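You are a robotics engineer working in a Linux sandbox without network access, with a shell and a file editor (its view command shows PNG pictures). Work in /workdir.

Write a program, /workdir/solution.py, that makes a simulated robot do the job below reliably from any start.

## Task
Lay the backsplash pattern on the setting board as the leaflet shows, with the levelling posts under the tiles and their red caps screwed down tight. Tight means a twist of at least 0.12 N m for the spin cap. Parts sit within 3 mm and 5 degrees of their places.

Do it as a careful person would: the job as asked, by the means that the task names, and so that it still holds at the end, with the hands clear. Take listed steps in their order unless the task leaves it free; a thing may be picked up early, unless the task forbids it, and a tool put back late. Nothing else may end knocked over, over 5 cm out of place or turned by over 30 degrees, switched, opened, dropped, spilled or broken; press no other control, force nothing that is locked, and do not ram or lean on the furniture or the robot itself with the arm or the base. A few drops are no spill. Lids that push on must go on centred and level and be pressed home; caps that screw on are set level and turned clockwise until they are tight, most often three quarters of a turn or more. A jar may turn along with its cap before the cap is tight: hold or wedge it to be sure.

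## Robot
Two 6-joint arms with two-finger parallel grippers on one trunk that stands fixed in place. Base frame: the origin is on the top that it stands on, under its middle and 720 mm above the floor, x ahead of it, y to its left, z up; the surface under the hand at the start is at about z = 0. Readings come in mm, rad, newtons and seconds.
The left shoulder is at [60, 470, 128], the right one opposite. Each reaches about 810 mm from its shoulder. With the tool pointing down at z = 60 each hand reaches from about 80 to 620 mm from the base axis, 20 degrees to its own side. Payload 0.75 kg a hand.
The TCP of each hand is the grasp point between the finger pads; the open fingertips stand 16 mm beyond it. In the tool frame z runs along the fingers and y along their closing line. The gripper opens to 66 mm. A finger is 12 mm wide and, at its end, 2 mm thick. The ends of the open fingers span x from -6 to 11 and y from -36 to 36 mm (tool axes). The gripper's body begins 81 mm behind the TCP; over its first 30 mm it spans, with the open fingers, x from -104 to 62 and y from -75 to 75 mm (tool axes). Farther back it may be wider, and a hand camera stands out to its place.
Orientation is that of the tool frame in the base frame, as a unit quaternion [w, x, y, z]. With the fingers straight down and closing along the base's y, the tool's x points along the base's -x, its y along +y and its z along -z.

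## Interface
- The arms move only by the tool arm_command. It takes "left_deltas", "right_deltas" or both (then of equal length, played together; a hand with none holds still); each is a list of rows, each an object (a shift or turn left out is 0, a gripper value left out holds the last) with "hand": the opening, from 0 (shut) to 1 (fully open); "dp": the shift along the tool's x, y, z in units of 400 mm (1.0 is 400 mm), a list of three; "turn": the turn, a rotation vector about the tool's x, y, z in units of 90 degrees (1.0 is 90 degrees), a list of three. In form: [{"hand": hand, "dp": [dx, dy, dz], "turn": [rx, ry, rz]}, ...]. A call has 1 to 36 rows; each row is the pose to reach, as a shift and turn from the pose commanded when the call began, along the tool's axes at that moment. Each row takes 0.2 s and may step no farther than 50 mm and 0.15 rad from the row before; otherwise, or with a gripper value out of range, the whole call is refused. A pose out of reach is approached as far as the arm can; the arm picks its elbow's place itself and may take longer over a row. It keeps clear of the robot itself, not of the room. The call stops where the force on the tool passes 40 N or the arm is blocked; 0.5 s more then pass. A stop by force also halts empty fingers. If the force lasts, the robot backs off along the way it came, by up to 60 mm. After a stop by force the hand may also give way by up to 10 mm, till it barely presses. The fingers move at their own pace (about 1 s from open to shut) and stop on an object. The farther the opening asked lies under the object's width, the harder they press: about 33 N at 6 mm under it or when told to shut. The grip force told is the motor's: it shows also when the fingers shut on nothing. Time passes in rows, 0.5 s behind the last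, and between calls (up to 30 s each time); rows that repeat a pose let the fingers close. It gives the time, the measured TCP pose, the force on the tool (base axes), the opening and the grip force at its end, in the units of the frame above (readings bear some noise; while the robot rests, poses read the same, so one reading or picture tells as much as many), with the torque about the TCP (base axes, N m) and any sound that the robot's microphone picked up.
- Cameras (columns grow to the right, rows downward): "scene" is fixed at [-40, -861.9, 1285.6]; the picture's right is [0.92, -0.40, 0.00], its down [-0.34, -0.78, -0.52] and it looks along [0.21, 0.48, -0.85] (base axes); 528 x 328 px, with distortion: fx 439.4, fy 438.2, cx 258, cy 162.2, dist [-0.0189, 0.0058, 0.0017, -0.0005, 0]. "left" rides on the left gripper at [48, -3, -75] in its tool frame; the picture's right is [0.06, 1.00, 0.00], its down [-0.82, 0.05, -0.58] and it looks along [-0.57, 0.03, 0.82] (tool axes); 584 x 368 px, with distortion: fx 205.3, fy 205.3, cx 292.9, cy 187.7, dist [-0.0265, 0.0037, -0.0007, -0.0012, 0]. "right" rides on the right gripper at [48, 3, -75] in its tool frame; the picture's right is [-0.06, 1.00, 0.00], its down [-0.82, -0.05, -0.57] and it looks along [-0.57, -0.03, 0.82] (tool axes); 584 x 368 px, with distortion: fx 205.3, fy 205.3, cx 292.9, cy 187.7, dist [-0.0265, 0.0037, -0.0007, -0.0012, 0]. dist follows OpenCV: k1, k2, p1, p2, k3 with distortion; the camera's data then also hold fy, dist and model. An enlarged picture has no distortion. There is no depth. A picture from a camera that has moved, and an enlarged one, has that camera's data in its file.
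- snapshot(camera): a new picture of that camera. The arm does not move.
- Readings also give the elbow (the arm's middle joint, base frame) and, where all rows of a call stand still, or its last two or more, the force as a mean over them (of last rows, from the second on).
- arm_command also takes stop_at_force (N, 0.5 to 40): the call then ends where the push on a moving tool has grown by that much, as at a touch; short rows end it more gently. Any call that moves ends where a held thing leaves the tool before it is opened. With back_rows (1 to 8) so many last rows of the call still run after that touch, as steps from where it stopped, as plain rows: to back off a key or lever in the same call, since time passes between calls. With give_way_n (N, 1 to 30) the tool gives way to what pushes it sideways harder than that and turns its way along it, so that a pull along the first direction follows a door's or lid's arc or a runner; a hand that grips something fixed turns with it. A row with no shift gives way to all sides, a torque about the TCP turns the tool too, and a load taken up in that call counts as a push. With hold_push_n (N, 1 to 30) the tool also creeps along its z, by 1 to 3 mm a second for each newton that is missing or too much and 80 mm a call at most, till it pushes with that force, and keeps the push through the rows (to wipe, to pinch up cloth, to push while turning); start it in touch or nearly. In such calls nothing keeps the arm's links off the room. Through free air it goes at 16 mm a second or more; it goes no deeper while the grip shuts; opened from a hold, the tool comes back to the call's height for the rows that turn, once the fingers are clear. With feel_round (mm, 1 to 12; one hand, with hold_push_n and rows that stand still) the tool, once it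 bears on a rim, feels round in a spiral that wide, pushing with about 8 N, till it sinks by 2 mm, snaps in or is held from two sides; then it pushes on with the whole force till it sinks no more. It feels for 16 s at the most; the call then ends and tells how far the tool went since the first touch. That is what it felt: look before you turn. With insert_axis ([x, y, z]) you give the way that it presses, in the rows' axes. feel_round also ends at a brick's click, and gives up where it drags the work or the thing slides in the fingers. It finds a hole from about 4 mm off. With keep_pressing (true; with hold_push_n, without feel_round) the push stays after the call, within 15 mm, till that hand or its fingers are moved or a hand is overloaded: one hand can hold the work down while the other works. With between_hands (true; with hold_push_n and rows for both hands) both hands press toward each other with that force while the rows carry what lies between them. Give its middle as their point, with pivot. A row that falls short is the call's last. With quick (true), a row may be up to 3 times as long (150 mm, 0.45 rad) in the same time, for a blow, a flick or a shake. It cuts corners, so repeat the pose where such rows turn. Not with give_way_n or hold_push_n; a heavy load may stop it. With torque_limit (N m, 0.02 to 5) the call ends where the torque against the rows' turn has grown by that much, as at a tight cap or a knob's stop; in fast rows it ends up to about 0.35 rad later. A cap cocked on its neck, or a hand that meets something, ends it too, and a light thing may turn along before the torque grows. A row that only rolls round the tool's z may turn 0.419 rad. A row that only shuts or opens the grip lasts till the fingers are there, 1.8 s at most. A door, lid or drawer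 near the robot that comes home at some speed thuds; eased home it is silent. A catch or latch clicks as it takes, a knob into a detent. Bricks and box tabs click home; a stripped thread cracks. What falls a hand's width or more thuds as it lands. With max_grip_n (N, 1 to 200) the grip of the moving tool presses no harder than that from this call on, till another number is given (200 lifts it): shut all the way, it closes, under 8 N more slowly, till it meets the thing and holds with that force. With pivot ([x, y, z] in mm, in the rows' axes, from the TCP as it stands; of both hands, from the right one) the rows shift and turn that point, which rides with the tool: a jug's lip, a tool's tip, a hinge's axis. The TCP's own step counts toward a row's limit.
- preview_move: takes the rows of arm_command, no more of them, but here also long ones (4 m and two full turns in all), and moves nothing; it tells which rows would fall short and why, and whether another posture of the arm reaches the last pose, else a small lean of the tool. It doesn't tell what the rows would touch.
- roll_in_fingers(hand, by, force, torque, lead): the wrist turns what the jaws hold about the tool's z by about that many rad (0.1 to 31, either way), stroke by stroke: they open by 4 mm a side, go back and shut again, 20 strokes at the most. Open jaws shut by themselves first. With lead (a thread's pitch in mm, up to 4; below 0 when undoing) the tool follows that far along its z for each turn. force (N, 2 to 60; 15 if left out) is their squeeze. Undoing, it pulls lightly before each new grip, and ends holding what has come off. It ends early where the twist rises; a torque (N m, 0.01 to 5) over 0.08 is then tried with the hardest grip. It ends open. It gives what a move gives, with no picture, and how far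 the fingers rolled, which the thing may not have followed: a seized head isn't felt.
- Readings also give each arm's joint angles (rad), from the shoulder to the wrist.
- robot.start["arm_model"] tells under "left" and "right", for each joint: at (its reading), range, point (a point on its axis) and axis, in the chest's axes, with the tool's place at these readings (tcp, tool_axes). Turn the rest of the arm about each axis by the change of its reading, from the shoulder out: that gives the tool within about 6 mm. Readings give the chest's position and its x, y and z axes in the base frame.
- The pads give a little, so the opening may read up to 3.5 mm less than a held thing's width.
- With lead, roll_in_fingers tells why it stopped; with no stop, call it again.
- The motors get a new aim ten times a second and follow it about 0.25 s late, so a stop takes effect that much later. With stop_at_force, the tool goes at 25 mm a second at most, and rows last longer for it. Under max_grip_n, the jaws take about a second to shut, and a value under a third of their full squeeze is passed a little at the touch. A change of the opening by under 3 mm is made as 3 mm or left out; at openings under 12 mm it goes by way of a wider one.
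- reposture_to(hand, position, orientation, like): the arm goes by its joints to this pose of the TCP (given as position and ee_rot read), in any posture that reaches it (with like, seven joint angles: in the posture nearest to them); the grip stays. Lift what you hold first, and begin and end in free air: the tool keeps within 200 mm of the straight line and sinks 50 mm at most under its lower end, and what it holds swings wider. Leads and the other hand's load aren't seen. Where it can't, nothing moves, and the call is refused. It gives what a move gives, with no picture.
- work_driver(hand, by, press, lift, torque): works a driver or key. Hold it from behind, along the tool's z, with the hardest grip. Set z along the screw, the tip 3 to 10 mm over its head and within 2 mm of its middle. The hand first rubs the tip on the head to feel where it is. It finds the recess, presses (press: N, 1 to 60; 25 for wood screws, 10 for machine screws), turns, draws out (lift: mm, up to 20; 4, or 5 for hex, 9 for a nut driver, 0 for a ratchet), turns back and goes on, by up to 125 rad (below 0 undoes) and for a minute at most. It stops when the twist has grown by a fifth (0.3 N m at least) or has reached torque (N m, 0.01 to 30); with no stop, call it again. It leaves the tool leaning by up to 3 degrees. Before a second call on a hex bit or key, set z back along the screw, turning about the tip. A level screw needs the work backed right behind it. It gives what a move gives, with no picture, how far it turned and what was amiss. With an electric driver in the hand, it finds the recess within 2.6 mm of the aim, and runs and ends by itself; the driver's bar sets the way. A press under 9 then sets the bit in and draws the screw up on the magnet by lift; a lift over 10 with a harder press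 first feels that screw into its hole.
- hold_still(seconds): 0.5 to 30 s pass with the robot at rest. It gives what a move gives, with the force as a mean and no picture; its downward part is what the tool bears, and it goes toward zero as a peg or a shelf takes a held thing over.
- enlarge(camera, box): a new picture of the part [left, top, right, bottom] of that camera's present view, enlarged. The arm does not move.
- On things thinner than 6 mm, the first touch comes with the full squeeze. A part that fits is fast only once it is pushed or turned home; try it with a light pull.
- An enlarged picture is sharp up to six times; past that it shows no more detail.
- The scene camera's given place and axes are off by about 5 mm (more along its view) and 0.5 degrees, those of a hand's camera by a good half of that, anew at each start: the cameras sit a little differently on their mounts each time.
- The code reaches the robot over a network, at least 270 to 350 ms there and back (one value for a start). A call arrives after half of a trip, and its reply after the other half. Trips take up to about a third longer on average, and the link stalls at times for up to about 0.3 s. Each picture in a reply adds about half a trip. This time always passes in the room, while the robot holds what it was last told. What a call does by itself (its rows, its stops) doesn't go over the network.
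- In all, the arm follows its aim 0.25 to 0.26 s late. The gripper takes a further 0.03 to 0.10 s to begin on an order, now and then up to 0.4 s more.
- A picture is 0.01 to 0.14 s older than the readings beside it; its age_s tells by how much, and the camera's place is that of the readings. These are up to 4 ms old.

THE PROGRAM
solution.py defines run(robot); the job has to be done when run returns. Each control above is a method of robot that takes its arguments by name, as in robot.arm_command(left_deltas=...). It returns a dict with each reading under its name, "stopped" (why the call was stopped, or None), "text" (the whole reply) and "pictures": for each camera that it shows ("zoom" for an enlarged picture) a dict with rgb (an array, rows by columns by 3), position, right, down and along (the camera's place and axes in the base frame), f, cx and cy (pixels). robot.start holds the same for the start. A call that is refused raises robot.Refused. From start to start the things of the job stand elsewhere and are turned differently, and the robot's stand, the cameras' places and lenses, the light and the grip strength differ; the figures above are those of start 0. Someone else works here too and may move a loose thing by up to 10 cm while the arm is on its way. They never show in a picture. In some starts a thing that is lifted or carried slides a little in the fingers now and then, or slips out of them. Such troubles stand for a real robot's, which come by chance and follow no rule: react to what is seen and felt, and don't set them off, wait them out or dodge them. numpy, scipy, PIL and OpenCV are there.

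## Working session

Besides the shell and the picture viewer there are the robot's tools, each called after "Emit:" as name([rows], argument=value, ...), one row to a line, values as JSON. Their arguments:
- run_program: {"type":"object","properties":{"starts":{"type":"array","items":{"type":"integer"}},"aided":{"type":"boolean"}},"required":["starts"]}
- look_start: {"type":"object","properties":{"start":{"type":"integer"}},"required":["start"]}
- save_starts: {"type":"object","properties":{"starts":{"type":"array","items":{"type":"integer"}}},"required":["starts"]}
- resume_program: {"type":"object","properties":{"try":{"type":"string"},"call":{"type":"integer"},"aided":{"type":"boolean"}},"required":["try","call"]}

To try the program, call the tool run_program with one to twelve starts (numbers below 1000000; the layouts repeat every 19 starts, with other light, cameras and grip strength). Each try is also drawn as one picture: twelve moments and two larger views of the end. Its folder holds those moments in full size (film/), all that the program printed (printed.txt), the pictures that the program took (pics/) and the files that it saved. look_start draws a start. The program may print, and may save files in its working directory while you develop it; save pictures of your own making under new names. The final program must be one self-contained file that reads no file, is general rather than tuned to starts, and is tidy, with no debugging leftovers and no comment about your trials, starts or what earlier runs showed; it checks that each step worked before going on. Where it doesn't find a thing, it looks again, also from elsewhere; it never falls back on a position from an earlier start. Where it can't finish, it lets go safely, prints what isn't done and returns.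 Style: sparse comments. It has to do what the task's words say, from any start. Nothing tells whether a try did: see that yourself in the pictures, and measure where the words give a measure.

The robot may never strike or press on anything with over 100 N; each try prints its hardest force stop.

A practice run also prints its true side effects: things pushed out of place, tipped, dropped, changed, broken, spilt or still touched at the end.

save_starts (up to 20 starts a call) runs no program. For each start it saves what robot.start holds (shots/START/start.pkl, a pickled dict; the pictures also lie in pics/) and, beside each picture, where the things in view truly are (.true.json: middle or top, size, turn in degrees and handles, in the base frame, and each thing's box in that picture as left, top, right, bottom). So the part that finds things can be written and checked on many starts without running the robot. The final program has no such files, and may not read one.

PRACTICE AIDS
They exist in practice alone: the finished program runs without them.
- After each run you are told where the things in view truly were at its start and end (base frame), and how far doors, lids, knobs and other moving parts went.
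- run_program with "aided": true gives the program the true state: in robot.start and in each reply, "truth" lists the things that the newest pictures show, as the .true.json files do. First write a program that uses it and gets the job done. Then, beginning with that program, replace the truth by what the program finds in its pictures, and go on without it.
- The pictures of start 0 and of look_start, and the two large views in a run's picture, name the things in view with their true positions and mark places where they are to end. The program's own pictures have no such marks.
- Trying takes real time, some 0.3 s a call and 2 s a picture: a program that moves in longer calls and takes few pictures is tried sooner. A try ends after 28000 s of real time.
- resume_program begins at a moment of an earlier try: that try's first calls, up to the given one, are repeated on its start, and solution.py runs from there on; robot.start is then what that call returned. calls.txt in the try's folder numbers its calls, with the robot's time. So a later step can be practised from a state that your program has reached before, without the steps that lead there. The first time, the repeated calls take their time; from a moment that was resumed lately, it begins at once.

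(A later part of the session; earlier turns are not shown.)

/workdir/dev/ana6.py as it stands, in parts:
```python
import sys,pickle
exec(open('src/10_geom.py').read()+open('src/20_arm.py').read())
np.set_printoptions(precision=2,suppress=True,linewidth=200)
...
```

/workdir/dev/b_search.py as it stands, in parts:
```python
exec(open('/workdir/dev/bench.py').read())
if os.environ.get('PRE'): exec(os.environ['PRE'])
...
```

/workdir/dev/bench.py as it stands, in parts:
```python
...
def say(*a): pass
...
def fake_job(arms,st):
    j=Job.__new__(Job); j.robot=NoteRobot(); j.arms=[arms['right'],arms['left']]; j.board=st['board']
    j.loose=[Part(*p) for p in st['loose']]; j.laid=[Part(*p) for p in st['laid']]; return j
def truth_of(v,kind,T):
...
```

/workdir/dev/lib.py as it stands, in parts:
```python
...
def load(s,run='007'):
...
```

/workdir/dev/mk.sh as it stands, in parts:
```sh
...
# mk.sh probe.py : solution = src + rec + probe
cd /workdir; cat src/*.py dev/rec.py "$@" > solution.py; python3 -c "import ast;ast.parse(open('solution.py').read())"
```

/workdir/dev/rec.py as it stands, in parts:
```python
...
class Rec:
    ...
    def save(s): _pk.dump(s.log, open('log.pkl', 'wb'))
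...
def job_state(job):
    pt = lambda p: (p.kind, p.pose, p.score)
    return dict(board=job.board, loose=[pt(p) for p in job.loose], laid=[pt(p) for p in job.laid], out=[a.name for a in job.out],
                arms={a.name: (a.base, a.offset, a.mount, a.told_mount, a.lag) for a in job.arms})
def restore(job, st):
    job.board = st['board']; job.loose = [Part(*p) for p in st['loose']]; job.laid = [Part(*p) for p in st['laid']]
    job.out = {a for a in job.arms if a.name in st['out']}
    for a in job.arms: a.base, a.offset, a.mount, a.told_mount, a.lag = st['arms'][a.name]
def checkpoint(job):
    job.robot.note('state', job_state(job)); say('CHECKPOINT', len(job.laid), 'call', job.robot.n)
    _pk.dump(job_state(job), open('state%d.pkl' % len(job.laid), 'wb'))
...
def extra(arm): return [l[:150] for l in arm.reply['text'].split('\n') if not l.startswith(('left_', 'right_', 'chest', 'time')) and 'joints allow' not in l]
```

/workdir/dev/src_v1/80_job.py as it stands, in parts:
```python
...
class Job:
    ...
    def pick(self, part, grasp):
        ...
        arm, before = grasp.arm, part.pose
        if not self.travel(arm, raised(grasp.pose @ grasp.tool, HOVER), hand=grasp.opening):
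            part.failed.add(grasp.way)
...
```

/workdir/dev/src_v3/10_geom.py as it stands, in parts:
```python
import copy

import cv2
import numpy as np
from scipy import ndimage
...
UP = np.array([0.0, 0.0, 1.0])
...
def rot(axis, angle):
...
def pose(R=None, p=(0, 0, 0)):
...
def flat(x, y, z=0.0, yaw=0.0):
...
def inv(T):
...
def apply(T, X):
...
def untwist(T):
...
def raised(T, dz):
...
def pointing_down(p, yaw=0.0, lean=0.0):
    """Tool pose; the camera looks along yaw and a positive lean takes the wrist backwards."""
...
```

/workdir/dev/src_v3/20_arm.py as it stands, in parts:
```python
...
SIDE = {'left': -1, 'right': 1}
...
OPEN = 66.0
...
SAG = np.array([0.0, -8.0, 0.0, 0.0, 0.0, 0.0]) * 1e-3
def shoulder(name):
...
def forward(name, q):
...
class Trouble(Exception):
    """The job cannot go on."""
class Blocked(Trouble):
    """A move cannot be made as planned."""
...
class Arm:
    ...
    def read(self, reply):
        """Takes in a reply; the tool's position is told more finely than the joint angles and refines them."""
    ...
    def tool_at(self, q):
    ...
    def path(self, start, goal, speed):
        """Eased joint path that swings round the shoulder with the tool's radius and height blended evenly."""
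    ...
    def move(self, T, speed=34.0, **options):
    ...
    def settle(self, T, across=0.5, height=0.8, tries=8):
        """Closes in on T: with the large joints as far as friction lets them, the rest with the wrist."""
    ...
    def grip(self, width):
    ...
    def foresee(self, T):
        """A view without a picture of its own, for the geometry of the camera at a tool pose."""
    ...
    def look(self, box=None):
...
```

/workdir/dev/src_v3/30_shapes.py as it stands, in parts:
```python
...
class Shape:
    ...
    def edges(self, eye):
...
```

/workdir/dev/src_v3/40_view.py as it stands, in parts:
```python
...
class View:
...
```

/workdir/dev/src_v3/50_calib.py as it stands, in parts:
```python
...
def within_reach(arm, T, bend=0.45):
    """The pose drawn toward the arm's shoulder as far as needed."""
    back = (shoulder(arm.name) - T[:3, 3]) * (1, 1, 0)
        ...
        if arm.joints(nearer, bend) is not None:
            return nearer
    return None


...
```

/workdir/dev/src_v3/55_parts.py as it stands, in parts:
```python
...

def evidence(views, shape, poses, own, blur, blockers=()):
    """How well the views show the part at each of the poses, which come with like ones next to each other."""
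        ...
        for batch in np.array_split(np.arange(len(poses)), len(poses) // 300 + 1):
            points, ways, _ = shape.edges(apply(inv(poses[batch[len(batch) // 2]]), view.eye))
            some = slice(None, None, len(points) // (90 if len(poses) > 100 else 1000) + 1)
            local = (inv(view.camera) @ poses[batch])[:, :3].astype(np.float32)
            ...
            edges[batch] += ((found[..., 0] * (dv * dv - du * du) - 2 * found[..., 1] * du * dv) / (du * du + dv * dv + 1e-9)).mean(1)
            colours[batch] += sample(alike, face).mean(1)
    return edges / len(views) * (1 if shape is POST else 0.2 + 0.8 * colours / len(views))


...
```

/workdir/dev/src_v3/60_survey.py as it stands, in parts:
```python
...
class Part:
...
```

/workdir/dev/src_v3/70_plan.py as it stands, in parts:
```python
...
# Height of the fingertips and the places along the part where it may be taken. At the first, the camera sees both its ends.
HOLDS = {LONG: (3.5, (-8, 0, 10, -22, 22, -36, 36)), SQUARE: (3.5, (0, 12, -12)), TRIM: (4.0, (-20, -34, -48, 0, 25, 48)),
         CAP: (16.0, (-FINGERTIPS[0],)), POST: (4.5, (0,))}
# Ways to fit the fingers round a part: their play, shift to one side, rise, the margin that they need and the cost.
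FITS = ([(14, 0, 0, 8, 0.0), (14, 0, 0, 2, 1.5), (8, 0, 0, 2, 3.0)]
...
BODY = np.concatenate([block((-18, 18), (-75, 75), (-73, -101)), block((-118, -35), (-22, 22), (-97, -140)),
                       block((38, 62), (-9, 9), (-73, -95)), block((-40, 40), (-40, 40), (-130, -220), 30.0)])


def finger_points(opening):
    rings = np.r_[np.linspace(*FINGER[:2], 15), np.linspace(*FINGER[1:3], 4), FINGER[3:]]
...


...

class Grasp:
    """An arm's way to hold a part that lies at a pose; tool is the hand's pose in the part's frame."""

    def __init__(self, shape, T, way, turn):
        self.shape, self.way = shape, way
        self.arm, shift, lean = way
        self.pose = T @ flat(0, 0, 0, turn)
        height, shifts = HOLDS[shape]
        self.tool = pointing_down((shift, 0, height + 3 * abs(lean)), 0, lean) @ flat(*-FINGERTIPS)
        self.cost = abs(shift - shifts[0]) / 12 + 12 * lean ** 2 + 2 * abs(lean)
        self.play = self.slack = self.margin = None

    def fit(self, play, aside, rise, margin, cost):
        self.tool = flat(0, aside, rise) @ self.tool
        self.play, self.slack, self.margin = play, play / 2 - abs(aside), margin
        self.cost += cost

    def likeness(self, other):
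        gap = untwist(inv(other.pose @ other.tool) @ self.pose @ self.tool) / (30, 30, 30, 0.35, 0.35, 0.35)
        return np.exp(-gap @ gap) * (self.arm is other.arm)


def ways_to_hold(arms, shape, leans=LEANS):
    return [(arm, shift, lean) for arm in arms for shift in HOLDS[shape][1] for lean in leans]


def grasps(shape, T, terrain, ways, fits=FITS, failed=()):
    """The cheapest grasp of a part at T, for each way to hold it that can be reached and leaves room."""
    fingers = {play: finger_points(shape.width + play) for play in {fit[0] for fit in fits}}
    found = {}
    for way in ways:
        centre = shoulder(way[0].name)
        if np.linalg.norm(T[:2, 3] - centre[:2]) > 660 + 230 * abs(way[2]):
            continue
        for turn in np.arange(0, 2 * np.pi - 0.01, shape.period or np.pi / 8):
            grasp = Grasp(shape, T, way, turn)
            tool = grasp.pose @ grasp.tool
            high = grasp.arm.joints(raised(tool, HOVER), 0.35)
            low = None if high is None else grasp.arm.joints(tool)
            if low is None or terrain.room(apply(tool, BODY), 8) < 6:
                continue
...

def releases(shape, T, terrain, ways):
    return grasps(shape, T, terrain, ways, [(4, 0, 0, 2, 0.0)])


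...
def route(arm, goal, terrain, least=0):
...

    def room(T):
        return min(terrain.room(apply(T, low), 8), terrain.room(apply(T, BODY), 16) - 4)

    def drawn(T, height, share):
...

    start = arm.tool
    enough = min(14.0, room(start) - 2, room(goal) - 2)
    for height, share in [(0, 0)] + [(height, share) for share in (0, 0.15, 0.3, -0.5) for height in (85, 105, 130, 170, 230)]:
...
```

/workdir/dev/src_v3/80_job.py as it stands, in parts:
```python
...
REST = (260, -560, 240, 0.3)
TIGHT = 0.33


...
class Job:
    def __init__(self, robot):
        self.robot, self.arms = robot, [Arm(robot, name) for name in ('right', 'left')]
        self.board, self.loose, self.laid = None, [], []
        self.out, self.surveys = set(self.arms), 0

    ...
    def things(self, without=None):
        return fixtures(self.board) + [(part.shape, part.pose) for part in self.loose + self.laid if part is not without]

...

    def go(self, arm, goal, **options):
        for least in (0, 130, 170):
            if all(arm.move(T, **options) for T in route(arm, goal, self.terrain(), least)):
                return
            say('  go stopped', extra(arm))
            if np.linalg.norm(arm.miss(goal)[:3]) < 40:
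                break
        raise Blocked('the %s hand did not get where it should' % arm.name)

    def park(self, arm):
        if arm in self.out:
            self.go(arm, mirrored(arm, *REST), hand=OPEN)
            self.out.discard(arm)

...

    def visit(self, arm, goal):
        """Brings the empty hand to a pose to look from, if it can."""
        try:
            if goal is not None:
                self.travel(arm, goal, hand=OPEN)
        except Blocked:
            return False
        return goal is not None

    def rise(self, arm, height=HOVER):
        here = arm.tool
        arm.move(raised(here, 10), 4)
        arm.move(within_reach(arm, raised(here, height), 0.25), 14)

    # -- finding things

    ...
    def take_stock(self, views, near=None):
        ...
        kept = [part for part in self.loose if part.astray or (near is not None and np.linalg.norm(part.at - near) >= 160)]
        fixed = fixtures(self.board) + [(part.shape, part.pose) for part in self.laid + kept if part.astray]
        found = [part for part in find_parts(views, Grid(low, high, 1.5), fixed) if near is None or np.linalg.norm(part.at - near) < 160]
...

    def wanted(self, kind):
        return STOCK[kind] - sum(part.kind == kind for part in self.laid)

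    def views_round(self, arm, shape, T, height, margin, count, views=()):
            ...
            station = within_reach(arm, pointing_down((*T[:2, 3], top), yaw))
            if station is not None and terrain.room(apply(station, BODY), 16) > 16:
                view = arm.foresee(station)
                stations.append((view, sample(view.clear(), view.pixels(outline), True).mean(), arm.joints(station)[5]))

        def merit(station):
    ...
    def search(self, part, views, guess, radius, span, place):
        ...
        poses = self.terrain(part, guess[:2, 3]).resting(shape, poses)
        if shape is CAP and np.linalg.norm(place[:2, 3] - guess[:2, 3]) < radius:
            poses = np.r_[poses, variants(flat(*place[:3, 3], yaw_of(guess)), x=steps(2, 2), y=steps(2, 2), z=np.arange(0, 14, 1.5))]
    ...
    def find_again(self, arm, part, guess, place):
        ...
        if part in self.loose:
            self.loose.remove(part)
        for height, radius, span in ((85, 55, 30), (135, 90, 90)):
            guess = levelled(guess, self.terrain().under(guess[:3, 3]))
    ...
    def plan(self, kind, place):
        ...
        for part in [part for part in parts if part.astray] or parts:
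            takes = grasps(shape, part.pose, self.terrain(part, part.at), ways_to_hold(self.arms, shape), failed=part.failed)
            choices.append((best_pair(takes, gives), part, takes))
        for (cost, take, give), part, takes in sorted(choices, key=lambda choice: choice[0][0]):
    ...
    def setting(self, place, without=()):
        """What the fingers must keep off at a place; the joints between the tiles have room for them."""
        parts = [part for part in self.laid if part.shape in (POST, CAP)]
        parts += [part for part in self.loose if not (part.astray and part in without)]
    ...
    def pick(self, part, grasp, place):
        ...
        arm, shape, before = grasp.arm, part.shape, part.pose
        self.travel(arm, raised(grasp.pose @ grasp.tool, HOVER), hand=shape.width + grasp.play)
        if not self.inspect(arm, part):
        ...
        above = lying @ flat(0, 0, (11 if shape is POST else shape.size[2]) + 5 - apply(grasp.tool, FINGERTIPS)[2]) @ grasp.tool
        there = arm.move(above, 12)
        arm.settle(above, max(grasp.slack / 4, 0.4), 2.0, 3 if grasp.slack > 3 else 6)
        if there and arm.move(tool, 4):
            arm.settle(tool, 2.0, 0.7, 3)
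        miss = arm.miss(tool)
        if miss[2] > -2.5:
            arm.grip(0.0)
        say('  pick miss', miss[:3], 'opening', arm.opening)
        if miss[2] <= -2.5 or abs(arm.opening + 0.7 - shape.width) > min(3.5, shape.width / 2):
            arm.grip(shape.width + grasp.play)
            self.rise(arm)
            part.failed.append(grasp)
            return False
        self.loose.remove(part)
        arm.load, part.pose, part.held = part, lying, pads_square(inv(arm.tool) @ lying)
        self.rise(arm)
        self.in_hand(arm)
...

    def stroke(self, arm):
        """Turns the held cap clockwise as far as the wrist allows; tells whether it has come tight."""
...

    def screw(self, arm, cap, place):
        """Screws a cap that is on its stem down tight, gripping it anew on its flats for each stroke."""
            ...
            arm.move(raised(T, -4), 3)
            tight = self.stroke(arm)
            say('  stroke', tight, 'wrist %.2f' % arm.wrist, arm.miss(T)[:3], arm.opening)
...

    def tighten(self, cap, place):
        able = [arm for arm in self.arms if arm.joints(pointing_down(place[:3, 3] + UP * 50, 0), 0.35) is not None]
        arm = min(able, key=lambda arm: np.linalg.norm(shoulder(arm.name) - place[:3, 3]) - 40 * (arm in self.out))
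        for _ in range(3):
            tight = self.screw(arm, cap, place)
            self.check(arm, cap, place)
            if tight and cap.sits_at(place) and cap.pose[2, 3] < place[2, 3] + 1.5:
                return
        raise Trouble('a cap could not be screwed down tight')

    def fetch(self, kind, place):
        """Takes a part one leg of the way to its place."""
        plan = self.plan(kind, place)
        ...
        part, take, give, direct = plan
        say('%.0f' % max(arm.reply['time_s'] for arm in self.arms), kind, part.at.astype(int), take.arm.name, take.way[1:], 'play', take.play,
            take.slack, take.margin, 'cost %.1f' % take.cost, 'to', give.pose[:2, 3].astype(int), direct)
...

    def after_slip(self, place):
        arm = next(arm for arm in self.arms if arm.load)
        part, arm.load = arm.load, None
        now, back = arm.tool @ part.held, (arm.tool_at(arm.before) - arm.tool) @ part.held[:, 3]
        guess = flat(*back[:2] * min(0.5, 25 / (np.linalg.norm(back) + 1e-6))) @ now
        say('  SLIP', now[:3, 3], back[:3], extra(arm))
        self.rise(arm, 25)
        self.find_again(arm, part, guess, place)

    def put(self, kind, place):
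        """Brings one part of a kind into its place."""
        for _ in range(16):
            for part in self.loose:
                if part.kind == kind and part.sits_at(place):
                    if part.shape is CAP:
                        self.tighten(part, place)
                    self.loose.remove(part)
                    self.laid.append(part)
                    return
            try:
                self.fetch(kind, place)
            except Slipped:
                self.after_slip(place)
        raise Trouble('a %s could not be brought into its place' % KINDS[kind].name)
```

```bash
cd /workdir && python3 - <<'E'
import re
def sub(f,a,b,n=1):
    s=open(f).read(); assert s.count(a)>=1,(f,a); assert n!=1 or s.count(a)==1,(f,a,s.count(a)); open(f,'w').write(s.replace(a,b))
# --- spill term
f='src/55_parts.py'
sub(f,'''            points, ways, _ = shape.edges(apply(inv(poses[batch[len(batch) // 2]]), view.eye))
''','''            points, ways, outline = shape.edges(apply(inv(poses[batch[len(batch) // 2]]), view.eye))
''')
sub(f,'''            colours[batch] += sample(alike, face).mean(1)
''','''            outward = np.dstack([-dv, du]) / (np.hypot(du, dv)[..., None] + 1e-9)
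            outward *= np.sign(((uv - face.mean(1, keepdims=True)) * outward).sum(2, keepdims=True))
            spill = sample(alike, uv + 2.5 * unit * outward)[:, outline[some]].mean(1)
            colours[batch] += sample(alike, face).mean(1) * (1 - SPILL * spill)
''')
sub(f,'def evidence(','SPILL = 0.8\n\n\ndef evidence(')
# --- within_reach
f='src/50_calib.py'
sub(f,'''    """The pose drawn toward the arm's shoulder as far as needed."""''','''    """The pose drawn toward the arm's shoulder as far as needed, if that helps."""''')
sub(f,'''            return nearer
    return None''','''            return nearer
    return T''')
# --- planner
f='src/70_plan.py'
sub(f,'''HOLDS = {LONG: (3.5, (-8, 0, 10, -22, 22, -36, 36)), SQUARE: (3.5, (0, 12, -12)), TRIM: (4.0, (-20, -34, -48, 0, 25, 48)),
         CAP: (16.0, (-FINGERTIPS[0],)), POST: (4.5, (0,))}
''','''HOLDS = {LONG: (3.5, (-8, 0, 10, -22, 22, -36, 36, -42, 42)), SQUARE: (3.5, (0, 12, -12, 17, -17)),
         TRIM: (4.0, (-20, -34, -48, 0, 25, 48)), CAP: (16.0, (-FINGERTIPS[0],)), POST: (4.5, (0,))}
# Sideways leans for parts that lie too far off, or too near the arm's foot, to be taken squarely.
ROLLS = {LONG: (0, 0.12, -0.12), SQUARE: (0, 0.12, -0.12), TRIM: (0, 0.12, -0.12, 0.24, -0.24), CAP: (0,),
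         POST: (0, 0.15, -0.15, 0.3, -0.3, 0.42, -0.42)}
''')
sub(f,'''def finger_points(opening):''','''HULL = np.r_[BODY, finger(-1, OPEN), finger(1, OPEN)]


def foot_room(arm, q):
    """How far the hand stays outside the zone round the arm's own foot that the robot will not enter."""
    X = apply(forward(arm.name, q + SAG), HULL)
    return np.maximum(np.linalg.norm((X - shoulder(arm.name))[:, :2], axis=1) - 110.6, X[:, 2] - 90.3).min()


def finger_points(opening):''')
sub(f,'''(-130, -220), 30.0)])


HULL''','''(-130, -220), 30.0)])
HULL''')
a=open(f).read(); i=a.index('class Grasp:'); j=a.index('def releases(')
a=a[:i]+'''class Grasp:
    """An arm's way to hold a part that lies at a pose; tool is the hand's pose in the part's frame."""

    def __init__(self, shape, T, way, turn, roll):
        self.way, self.roll = way, roll
        self.arm, shift, lean = way
        self.pose = T @ flat(0, 0, 0, turn)
        height, shifts = HOLDS[shape]
        middle, overhang = shape.size[2] / 2, (shape.size[1] - shape.width) / 2
        tips = pointing_down((shift, 0, height + 3 * abs(lean) - middle), 0, lean)
        self.tool = pose(rot(0, roll), UP * (middle + overhang * abs(roll))) @ tips @ flat(*-FINGERTIPS)
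        self.opening = shape.width + shape.size[2] * abs(roll)
        self.cost = abs(shift - shifts[0]) / 12 + 12 * lean ** 2 + 2 * abs(lean) + (4 + 20 * abs(roll) if roll else 0)
        self.slack = self.margin = None

    def fit(self, terrain, fits):
        """Takes the first of the fits that leaves the fingers room; tells whether there is one."""
        for play, aside, rise, margin, cost in fits:
            tool = flat(0, aside, rise) @ self.tool
            if terrain.room(apply(self.pose @ tool, finger_points(self.opening + play)), margin) > 0.4:
                self.tool, self.slack, self.margin = tool, play / 2 - abs(aside), margin
                self.opening += play
                self.cost += cost
                return True
        return False

    def likeness(self, other):
        gap = untwist(inv(other.pose @ other.tool) @ self.pose @ self.tool) / (30, 30, 30, 0.35, 0.35, 0.35)
        return np.exp(-gap @ gap) * (self.arm is other.arm)


def ways_to_hold(arms, shape, leans=LEANS):
    return [(arm, shift, lean) for arm in arms for shift in HOLDS[shape][1] for lean in leans]


def grasps(shape, T, terrain, ways, fits=FITS, rolls=(0,), failed=()):
    """The cheapest grasp of a part at T, for each way to hold it that can be reached and leaves room."""
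    found = {}
    for way, roll, turn in product(ways, rolls, np.arange(0, 2 * np.pi - 0.01, shape.period or np.pi / 8)):
        arm = way[0]
        if np.linalg.norm((T[:3, 3] - shoulder(arm.name))[:2]) > 660 + 230 * np.hypot(way[2], roll):
            continue
        grasp = Grasp(shape, T, way, turn, roll)
        if way in found and found[way].cost <= grasp.cost:
            continue
        tool = grasp.pose @ grasp.tool
        high = arm.joints(raised(tool, HOVER), 0.35)
        low = None if high is None else arm.joints(tool)
        if low is None or terrain.room(apply(tool, BODY), 8) < 6:
            continue
        room = min(foot_room(arm, low), foot_room(arm, high))
        if room > -6 and grasp.fit(terrain, fits):
            grasp.cost += 3 * (terrain.room(apply(tool, BODY), 16) < 14) + 0.1 * max(15 - room, 0) ** 2
            grasp.cost += 4 * max(0.85 - high[2], 0) + 0.08 * low[5] ** 2 + 2 * max(abs(low[5]) - 2.6, 0)
            grasp.cost += sum(6 * grasp.likeness(other) for other in failed)
            if way not in found or grasp.cost < found[way].cost:
                found[way] = grasp
    return found


'''+a[j:]
open(f,'w').write(a)
sub(f,'def finger_points(opening):','@lru_cache(maxsize=64)\ndef finger_points(opening):')
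sub('src/10_geom.py','import copy\n','import copy\nfrom functools import lru_cache\nfrom itertools import product\n')
sub(f,'''    def room(T):
        return min(terrain.room(apply(T, low), 8), terrain.room(apply(T, BODY), 16) - 4)
''','''    def room(q):
        T = arm.tool_at(q)
        return np.array([min(terrain.room(apply(T, low), 8), terrain.room(apply(T, BODY), 16) - 4), foot_room(arm, q)])
''')
a=open(f).read(); i=a.index('    start = arm.tool\n    enough')
a=a[:i]+'''    start, end = arm.tool, arm.joints(goal, 0.2)
    if end is None:
        raise Blocked('a pose is out of reach')
    enough = np.min([(14.0, 10.0), room(arm.q) - 2, room(end) - 2], axis=0)
    for height, share in [(0, 0)] + [(height, share) for share in (0, 0.15, 0.3, -0.5) for height in (85, 105, 130, 170, 230)]:
        stops = [(drawn(T, height, share), T) for T in (start, goal)]
        stops = [stop for stop, T in stops if np.linalg.norm((stop - T)[:3, 3]) > 3] + [goal]
        joints = [arm.q] + [arm.joints(T, 0.2) for T in stops]
        if height >= least and all(q is not None for q in joints) and all(
                (room(q) >= enough).all() for a, b in zip(joints, joints[1:]) for q in arm.path(a, b, 10.0)):
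            return stops
    raise Blocked('no free way for the %s hand' % arm.name)
'''
open(f,'w').write(a)
E
sed -n '/^def route/,$p' src/70_plan.py
```

```text
def route(arm, goal, terrain, least=0):
    """Poses that lead the hand, with what it holds, to the goal clear of the terrain and at least so high."""
    low = finger_points(arm.opening)
    if arm.load:
        low = np.r_[low, apply(arm.load.held, underside(arm.load.shape))]

    def room(q):
        T = arm.tool_at(q)
        return np.array([min(terrain.room(apply(T, low), 8), terrain.room(apply(T, BODY), 16) - 4), foot_room(arm, q)])

    def drawn(T, height, share):
        T = flat(*((shoulder(arm.name) - T[:3, 3]) * (share, share, 0))) @ raised(T, max(height - T[2, 3], 0))
        return within_reach(arm, T, 0.3)

    start, end = arm.tool, arm.joints(goal, 0.2)
    if end is None:
        raise Blocked('a pose is out of reach')
    enough = np.min([(14.0, 10.0), room(arm.q) - 2, room(end) - 2], axis=0)
    for height, share in [(0, 0)] + [(height, share) for share in (0, 0.15, 0.3, -0.5) for height in (85, 105, 130, 170, 230)]:
        stops = [(drawn(T, height, share), T) for T in (start, goal)]
        stops = [stop for stop, T in stops if np.linalg.norm((stop - T)[:3, 3]) > 3] + [goal]
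        joints = [arm.q] + [arm.joints(T, 0.2) for T in stops]
        if height >= least and all(q is not None for q in joints) and all(
                (room(q) >= enough).all() for a, b in zip(joints, joints[1:]) for q in arm.path(a, b, 10.0)):
            return stops
    raise Blocked('no free way for the %s hand' % arm.name)
```

```bash
cd /workdir && python3 - <<'E'
def sub(f,a,b,n=1):
    s=open(f).read(); assert s.count(a)>=1,(f,a); assert n!=1 or s.count(a)==1,(f,a,s.count(a)); open(f,'w').write(s.replace(a,b))
def between(f,a,b,new):
    s=open(f).read(); i=s.index(a); j=s.index(b,i) if b else len(s); open(f,'w').write(s[:i]+new+s[j:])
f='src/80_job.py'
sub(f,'TIGHT = 0.33\n','''# Wrist torques that mean a tight cap, allowing for the wrist's own friction: read once, or twice in a row.
TIGHT, TIGHT_TWICE = 0.33, 0.25
''')
between(f,'    def go(','    def park(','''    def go(self, arm, goal, **options):
        for least in (0, 130, 170):
            done = all(arm.move(T, **options) for T in route(arm, goal, self.terrain(), least))
            shift, turn = np.linalg.norm(arm.miss(goal).reshape(2, 3), axis=1)
            if done or (shift < 6 and turn < 0.05):
                return
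            say('  go stopped', extra(arm))
            if shift < 40:
                break
        raise Blocked('the %s hand did not get where it should' % arm.name)

''')
between(f,'    def visit(','    # -- finding things','''    def visit(self, arm, goal):
        """Brings the empty hand to a pose to look from, if it can."""
        try:
            self.travel(arm, goal, hand=OPEN)
        except Blocked:
            return False
        return True

    def rise(self, arm, height=HOVER):
        here = arm.tool
        for dz, speed in ((10, 4), (height, 14)):
            arm.move(within_reach(arm, raised(here, dz), 0.2), speed)

''')
sub(f,'''            if station is not None and terrain.room(apply(station, BODY), 16) > 16:
                view = arm.foresee(station)
                stations.append((view, sample(view.clear(), view.pixels(outline), True).mean(), arm.joints(station)[5]))
''','''            q = arm.joints(station)
            if q is not None and foot_room(arm, q) > 12 and terrain.room(apply(station, BODY), 16) > 16:
                view = arm.foresee(station)
                stations.append((view, sample(view.clear(), view.pixels(outline), True).mean(), q[5]))
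''')
sub(f,'''        if shape is CAP and np.linalg''','''        if shape is TRIM and radius < 20:
            poses = poses[np.abs(poses[:, 2, 1]) < 0.08]  # The ribs hide its foot; its height tells if it rides on one.
        if shape is CAP and np.linalg''')
sub(f,'''ways_to_hold(self.arms, shape), failed=part.failed)
            choices.append((best_pair(takes, gives), part, takes))''','''ways_to_hold(self.arms, shape), FITS, ROLLS[shape], part.failed)
            choices.append((best_pair({way: take for way, take in takes.items() if not take.roll}, gives), part, takes))''')
sub(f,'hand=shape.width + grasp.play)','hand=grasp.opening)')
between(f,'        there = arm.move(above, 12)','        self.loose.remove(part)\n        arm.load, part.pose','''        arm.move(above, 12)
        arm.settle(above, max(grasp.slack / 4, 0.4), 2.0, 3 if grasp.slack > 3 else 6)
        if np.linalg.norm(arm.miss(above)[:3]) < grasp.slack + 4:
            arm.move(tool, 4)
            arm.settle(tool, 2.0, 0.8, 5)
        down = arm.miss(tool)[2] > -2.5
        miss = arm.miss(tool)
        if down:
            arm.grip(0.0)
        say('  pick miss', miss[:3], 'opening', arm.opening)
        if not down or abs(arm.opening + 0.7 - shape.width) > min(3.5, shape.width / 2):
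            arm.grip(grasp.opening)
            self.rise(arm)
            part.failed.append(grasp)
            return False
''')
between(f,'    def stroke(','    def screw(','''    def stroke(self, arm, T):
        """Turns the cap held at T clockwise as far as the wrist allows; tells whether it has come tight."""
        creeps, firm = 0, False
        while arm.wrist < (2.9 if creeps else 2.5) and np.hypot(*arm.miss(T)[:2]) < 3.5 and arm.opening > 21:
            if creeps:
                arm.roll(0.05, 0.05)
                say('    creep %.2f %.3f %.2f' % (arm.wrist, SIDE[arm.name] * arm.lag[5], arm.torque), extra(arm))
                held_back = SIDE[arm.name] * arm.lag[5] > 0.035
                if held_back and arm.torque >= (TIGHT_TWICE if firm else TIGHT):
                    return True
                creeps, firm = creeps - 1, held_back and arm.torque >= TIGHT_TWICE
            elif not arm.roll(min(2.7 - arm.wrist, 2.65), 0.075, torque_limit=0.12) or arm.torque > 0.18:
                creeps = 10
        return False

''')
sub(f,'tight = self.stroke(arm)','tight = self.stroke(arm, T)')
between(f,'    def tighten(','    def fetch(','''    def tighten(self, cap, place):
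        """Tells whether the cap is tight and down on the tiles; if not, it has come off its stem."""
        able = [arm for arm in self.arms if arm.joints(pointing_down(place[:3, 3] + UP * 50, 0), 0.35) is not None] or self.arms
        arm = min(able, key=lambda arm: np.linalg.norm(shoulder(arm.name) - place[:3, 3]) - 40 * (arm in self.out))
        for _ in range(3):
            tight = self.screw(arm, cap, place)
            self.check(arm, cap, place)
            if not cap.sits_at(place) or (tight and cap.pose[2, 3] < place[2, 3] + 1.0):
                return cap.sits_at(place)
        raise Trouble('a cap could not be screwed down tight')

''')
sub(f,"take.way[1:], 'play', take.play,","take.way[1:], take.roll, 'play', round(take.opening - part.shape.width),")
between(f,'    def after_slip(',None,'''    def after_slip(self, place):
        """Finds the part that has fallen, and looks after the bare posts that it may have struck."""
        arm = next(arm for arm in self.arms if arm.load)
        part, arm.load = arm.load, None
        now, back = arm.tool @ part.held, (arm.tool_at(arm.before) - arm.tool) @ part.held[:, 3]
        guess = flat(*back[:2] * min(0.5, 25 / (np.linalg.norm(back) + 1e-6))) @ now
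        say('  SLIP', now[:3, 3], back[:3], extra(arm))
        self.rise(arm, 25)
        self.find_again(arm, part, guess, place)
        for number, post in list(self.laid.items()):
            bare = not any(other is not post and other.covers(post.at) for other in self.laid.values())
            if post.shape is POST and bare and part.astray and part.covers(post.at, 25) and not part.covers(post.at, 12):
                self.loose.append(self.laid.pop(number))
                self.check(arm, post, self.place(number))

    def place(self, number):
        return self.board @ seat(*PATTERN[number])

    def advance(self, number):
        """Does the next thing that a step of the leaflet needs."""
        kind, place = PATTERN[number][0], self.place(number)
        part = next((part for part in self.loose if part.kind == kind and part.sits_at(place)), None)
        try:
            if part is None:
                self.fetch(kind, place)
            elif part.shape is not CAP or self.tighten(part, place):
                self.loose.remove(part)
                self.laid[number] = part
        except Slipped:
            self.after_slip(place)

    @property
    def undone(self):
        return [number for number in range(len(PATTERN)) if number not in self.laid]

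    def lay_pattern(self):
        tries = Counter()
        while self.undone:
            number = self.undone[0]
            tries[number] += 1
            if tries[number] > 20:
                raise Trouble('a %s could not be brought into its place' % KINDS[PATTERN[number][0]].name)
            checkpoint(self)
            self.advance(number)

    def withdraw(self, arm):
        """Puts down what the hand still holds and takes it clear of the work."""
        with suppress(Trouble):
            if arm.load:
                self.set_down(arm, arm.load.pose)
        with suppress(Trouble):
            if arm.load:
                foot = apply(arm.tool @ arm.load.held, underside(arm.load.shape))
                arm.move(raised(arm.tool, -self.terrain().room(foot, 0)), 8)
        with suppress(Trouble):
            if arm.opening < OPEN - 20 or arm.load:
                arm.grip(arm.opening + 8)
                self.rise(arm)
            self.park(arm)
''')
sub(f,'self.board, self.loose, self.laid = None, [], []','self.board, self.loose, self.laid = None, [], {}')
sub(f,'for part in self.loose + self.laid if part is not without]','for part in [*self.loose, *self.laid.values()] if part is not without]')
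sub(f,'for part in self.laid + kept if part.astray]','for part in [*self.laid.values(), *kept] if part.astray]')
sub(f,'for part in self.laid)\n','for part in self.laid.values())\n')
sub(f,'[part for part in self.laid if part.shape in (POST, CAP)]','[part for part in self.laid.values() if part.shape in (POST, CAP)]')
sub('src/10_geom.py','import copy\n','import copy\nfrom collections import Counter\nfrom contextlib import suppress\n')
f='dev/rec.py'
sub(f,'laid=[pt(p) for p in job.laid]','laid=[pt(p) for p in job.laid.values()], numbers=list(job.laid)')
sub(f,"job.laid = [Part(*p) for p in st['laid']]","job.laid = dict(zip(st.get('numbers', range(17)), [Part(*p) for p in st['laid']]))")
sub(f,"def checkpoint(job):\n","_seen = set()\ndef checkpoint(job):\n    if len(job.laid) in _seen: return\n    _seen.add(len(job.laid))\n")
sub('dev/bench.py',"j.laid=[Part(*p) for p in st['laid']]","j.laid=dict(enumerate(Part(*p) for p in st['laid']))")
E
grep -n "self.laid" src/*.py; cat > dev/j1.py <<'E'
def run(robot):
    robot = Rec(robot)
    job = Job(robot)
    try:
        job.get_bearings(); job.lay_pattern(); checkpoint(job)
        job.visit(job.arms[0], within_reach(job.arms[0], pointing_down(job.board[:3, 3] + (-20, -30, 190), 0))); job.arms[0].look()
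    except Exception as e:
        say(_tb.format_exc()); print('FAIL', len(job.laid), repr(e)[:200])
    try:
        for arm in job.arms: job.withdraw(arm)
    finally:
        robot.save(); print('real', round(_tm.time() - robot.t0))
E
dev/mk.sh dev/j1.py; python3 dev/lint.py
(python3 dev/b_hand.py 014 2 4 5 6 7 8 9 10 11 12 13 15 > /tmp/hand1.txt 2>&1 &) ; (python3 dev/b_search.py 014 2 4 5 6 7 8 9 10 11 12 13 15 > /tmp/search1.txt 2>&1 &) ; sleep 440; diff /tmp/hand0.txt /tmp/hand1.txt; cat /tmp/search1.txt
```

```text
src/80_job.py:36:        self.board, self.loose, self.laid = None, [], {}
src/80_job.py:42:        return fixtures(self.board) + [(part.shape, part.pose) for part in [*self.loose, *self.laid.values()] if part is not without]
src/80_job.py:127:        fixed = fixtures(self.board) + [(part.shape, part.pose) for part in [*self.laid.values(), *kept] if part.astray]
src/80_job.py:134:        return STOCK[kind] - sum(part.kind == kind for part in self.laid.values())
src/80_job.py:246:        parts = [part for part in self.laid.values() if part.shape in (POST, CAP)]
src/80_job.py:461:        for number, post in list(self.laid.items()):
src/80_job.py:462:            bare = not any(other is not post and other.covers(post.at) for other in self.laid.values())
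src/80_job.py:464:                self.loose.append(self.laid.pop(number))
src/80_job.py:479:                self.laid[number] = part
src/80_job.py:485:        return [number for number in range(len(PATTERN)) if number not in self.laid]
unused local at path 200
unused local angles turned 331
unused local x trim_corners 361
unused local radius trim_corners 361
unused local arc trim_corners 361
unused local here slopes 475
unused local board errors 702
unused local masks fit_part 742
unused local x rib_solids 836
unused local near find_parts 992
unused local drawn route 1204
unused local merit views_round 1388
unused local view merit 1400
unused local blockers inspect 1444
unused local limits inspect 1444
unused local pt job_state 1777
unused globals {'_os', '_io', 'run', 'restore'}
attrs never read set()
attrs never set set()
13,14c13
< 5 368 trim 0.59 [ 1.03  0.02 -0.07  0.01  0.5  -0.  ] dz 4.1 tilt 0.6 13
< 5 371 trim 0.52 [ 1.31  0.1  -8.79 -0.01 -0.05 -0.04] dz -4.2 tilt 0.6 13
---
> 5 368 trim 0.75 [ 2.74  0.18 -7.27 -0.04 -6.44 -0.05] dz -3.2 tilt 6.3 13
16,17c15,16
< 5 400 trim 0.50 [ 1.05  0.18 -7.25 -0.03 -0.09  0.05] dz -5.2 tilt 0.2 7
< 5 403 trim 0.64 [-0.9   0.16  0.01 -0.03 -0.01  0.07] dz -4.5 tilt 0.3 7
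---
> 5 400 trim 0.50 [ 1.01  0.24 -6.11 -0.04 -0.24  0.01] dz -4.1 tilt 0.4 7
> 5 403 trim 0.66 [-0.16  0.11  3.28 -0.02 -0.75 -0.2 ] dz -0.1 tilt 1.0 7
21c20
< 8 325 trim 0.85 [ 1.32 -0.27 -2.88  0.06 -1.09  0.04] dz -2.5 tilt 10.9 6
---
> 8 325 trim 0.85 [ 1.27 -0.08 -2.04  0.01 -0.49  0.19] dz -1.7 tilt 10.9 6
36c35
< pencil trim 119 share min/mean 0.50 0.81 dz -0.64+-1.59
---
> pencil trim 119 share min/mean 0.50 0.81 dz -0.65+-1.45
40c39
< time 365
---
> time 329
levelling post 36 share min/mean 0.72 0.88 dz 0.25+-0.24 tilt mean 0.38 max 1.09
pencil trim 36 share min/mean 0.61 0.89 dz 0.20+-0.21 tilt mean 0.42 max 1.01
long tile 64 share min/mean 0.77 0.94 dz -0.09+-0.24 tilt mean 0.21 max 0.77
square tile 32 share min/mean 0.63 0.87 dz -0.31+-0.30 tilt mean 0.43 max 0.96
spin cap 40 share min/mean 0.76 0.90 dz -0.19+-0.29 tilt mean 0.19 max 0.75
time 285
```

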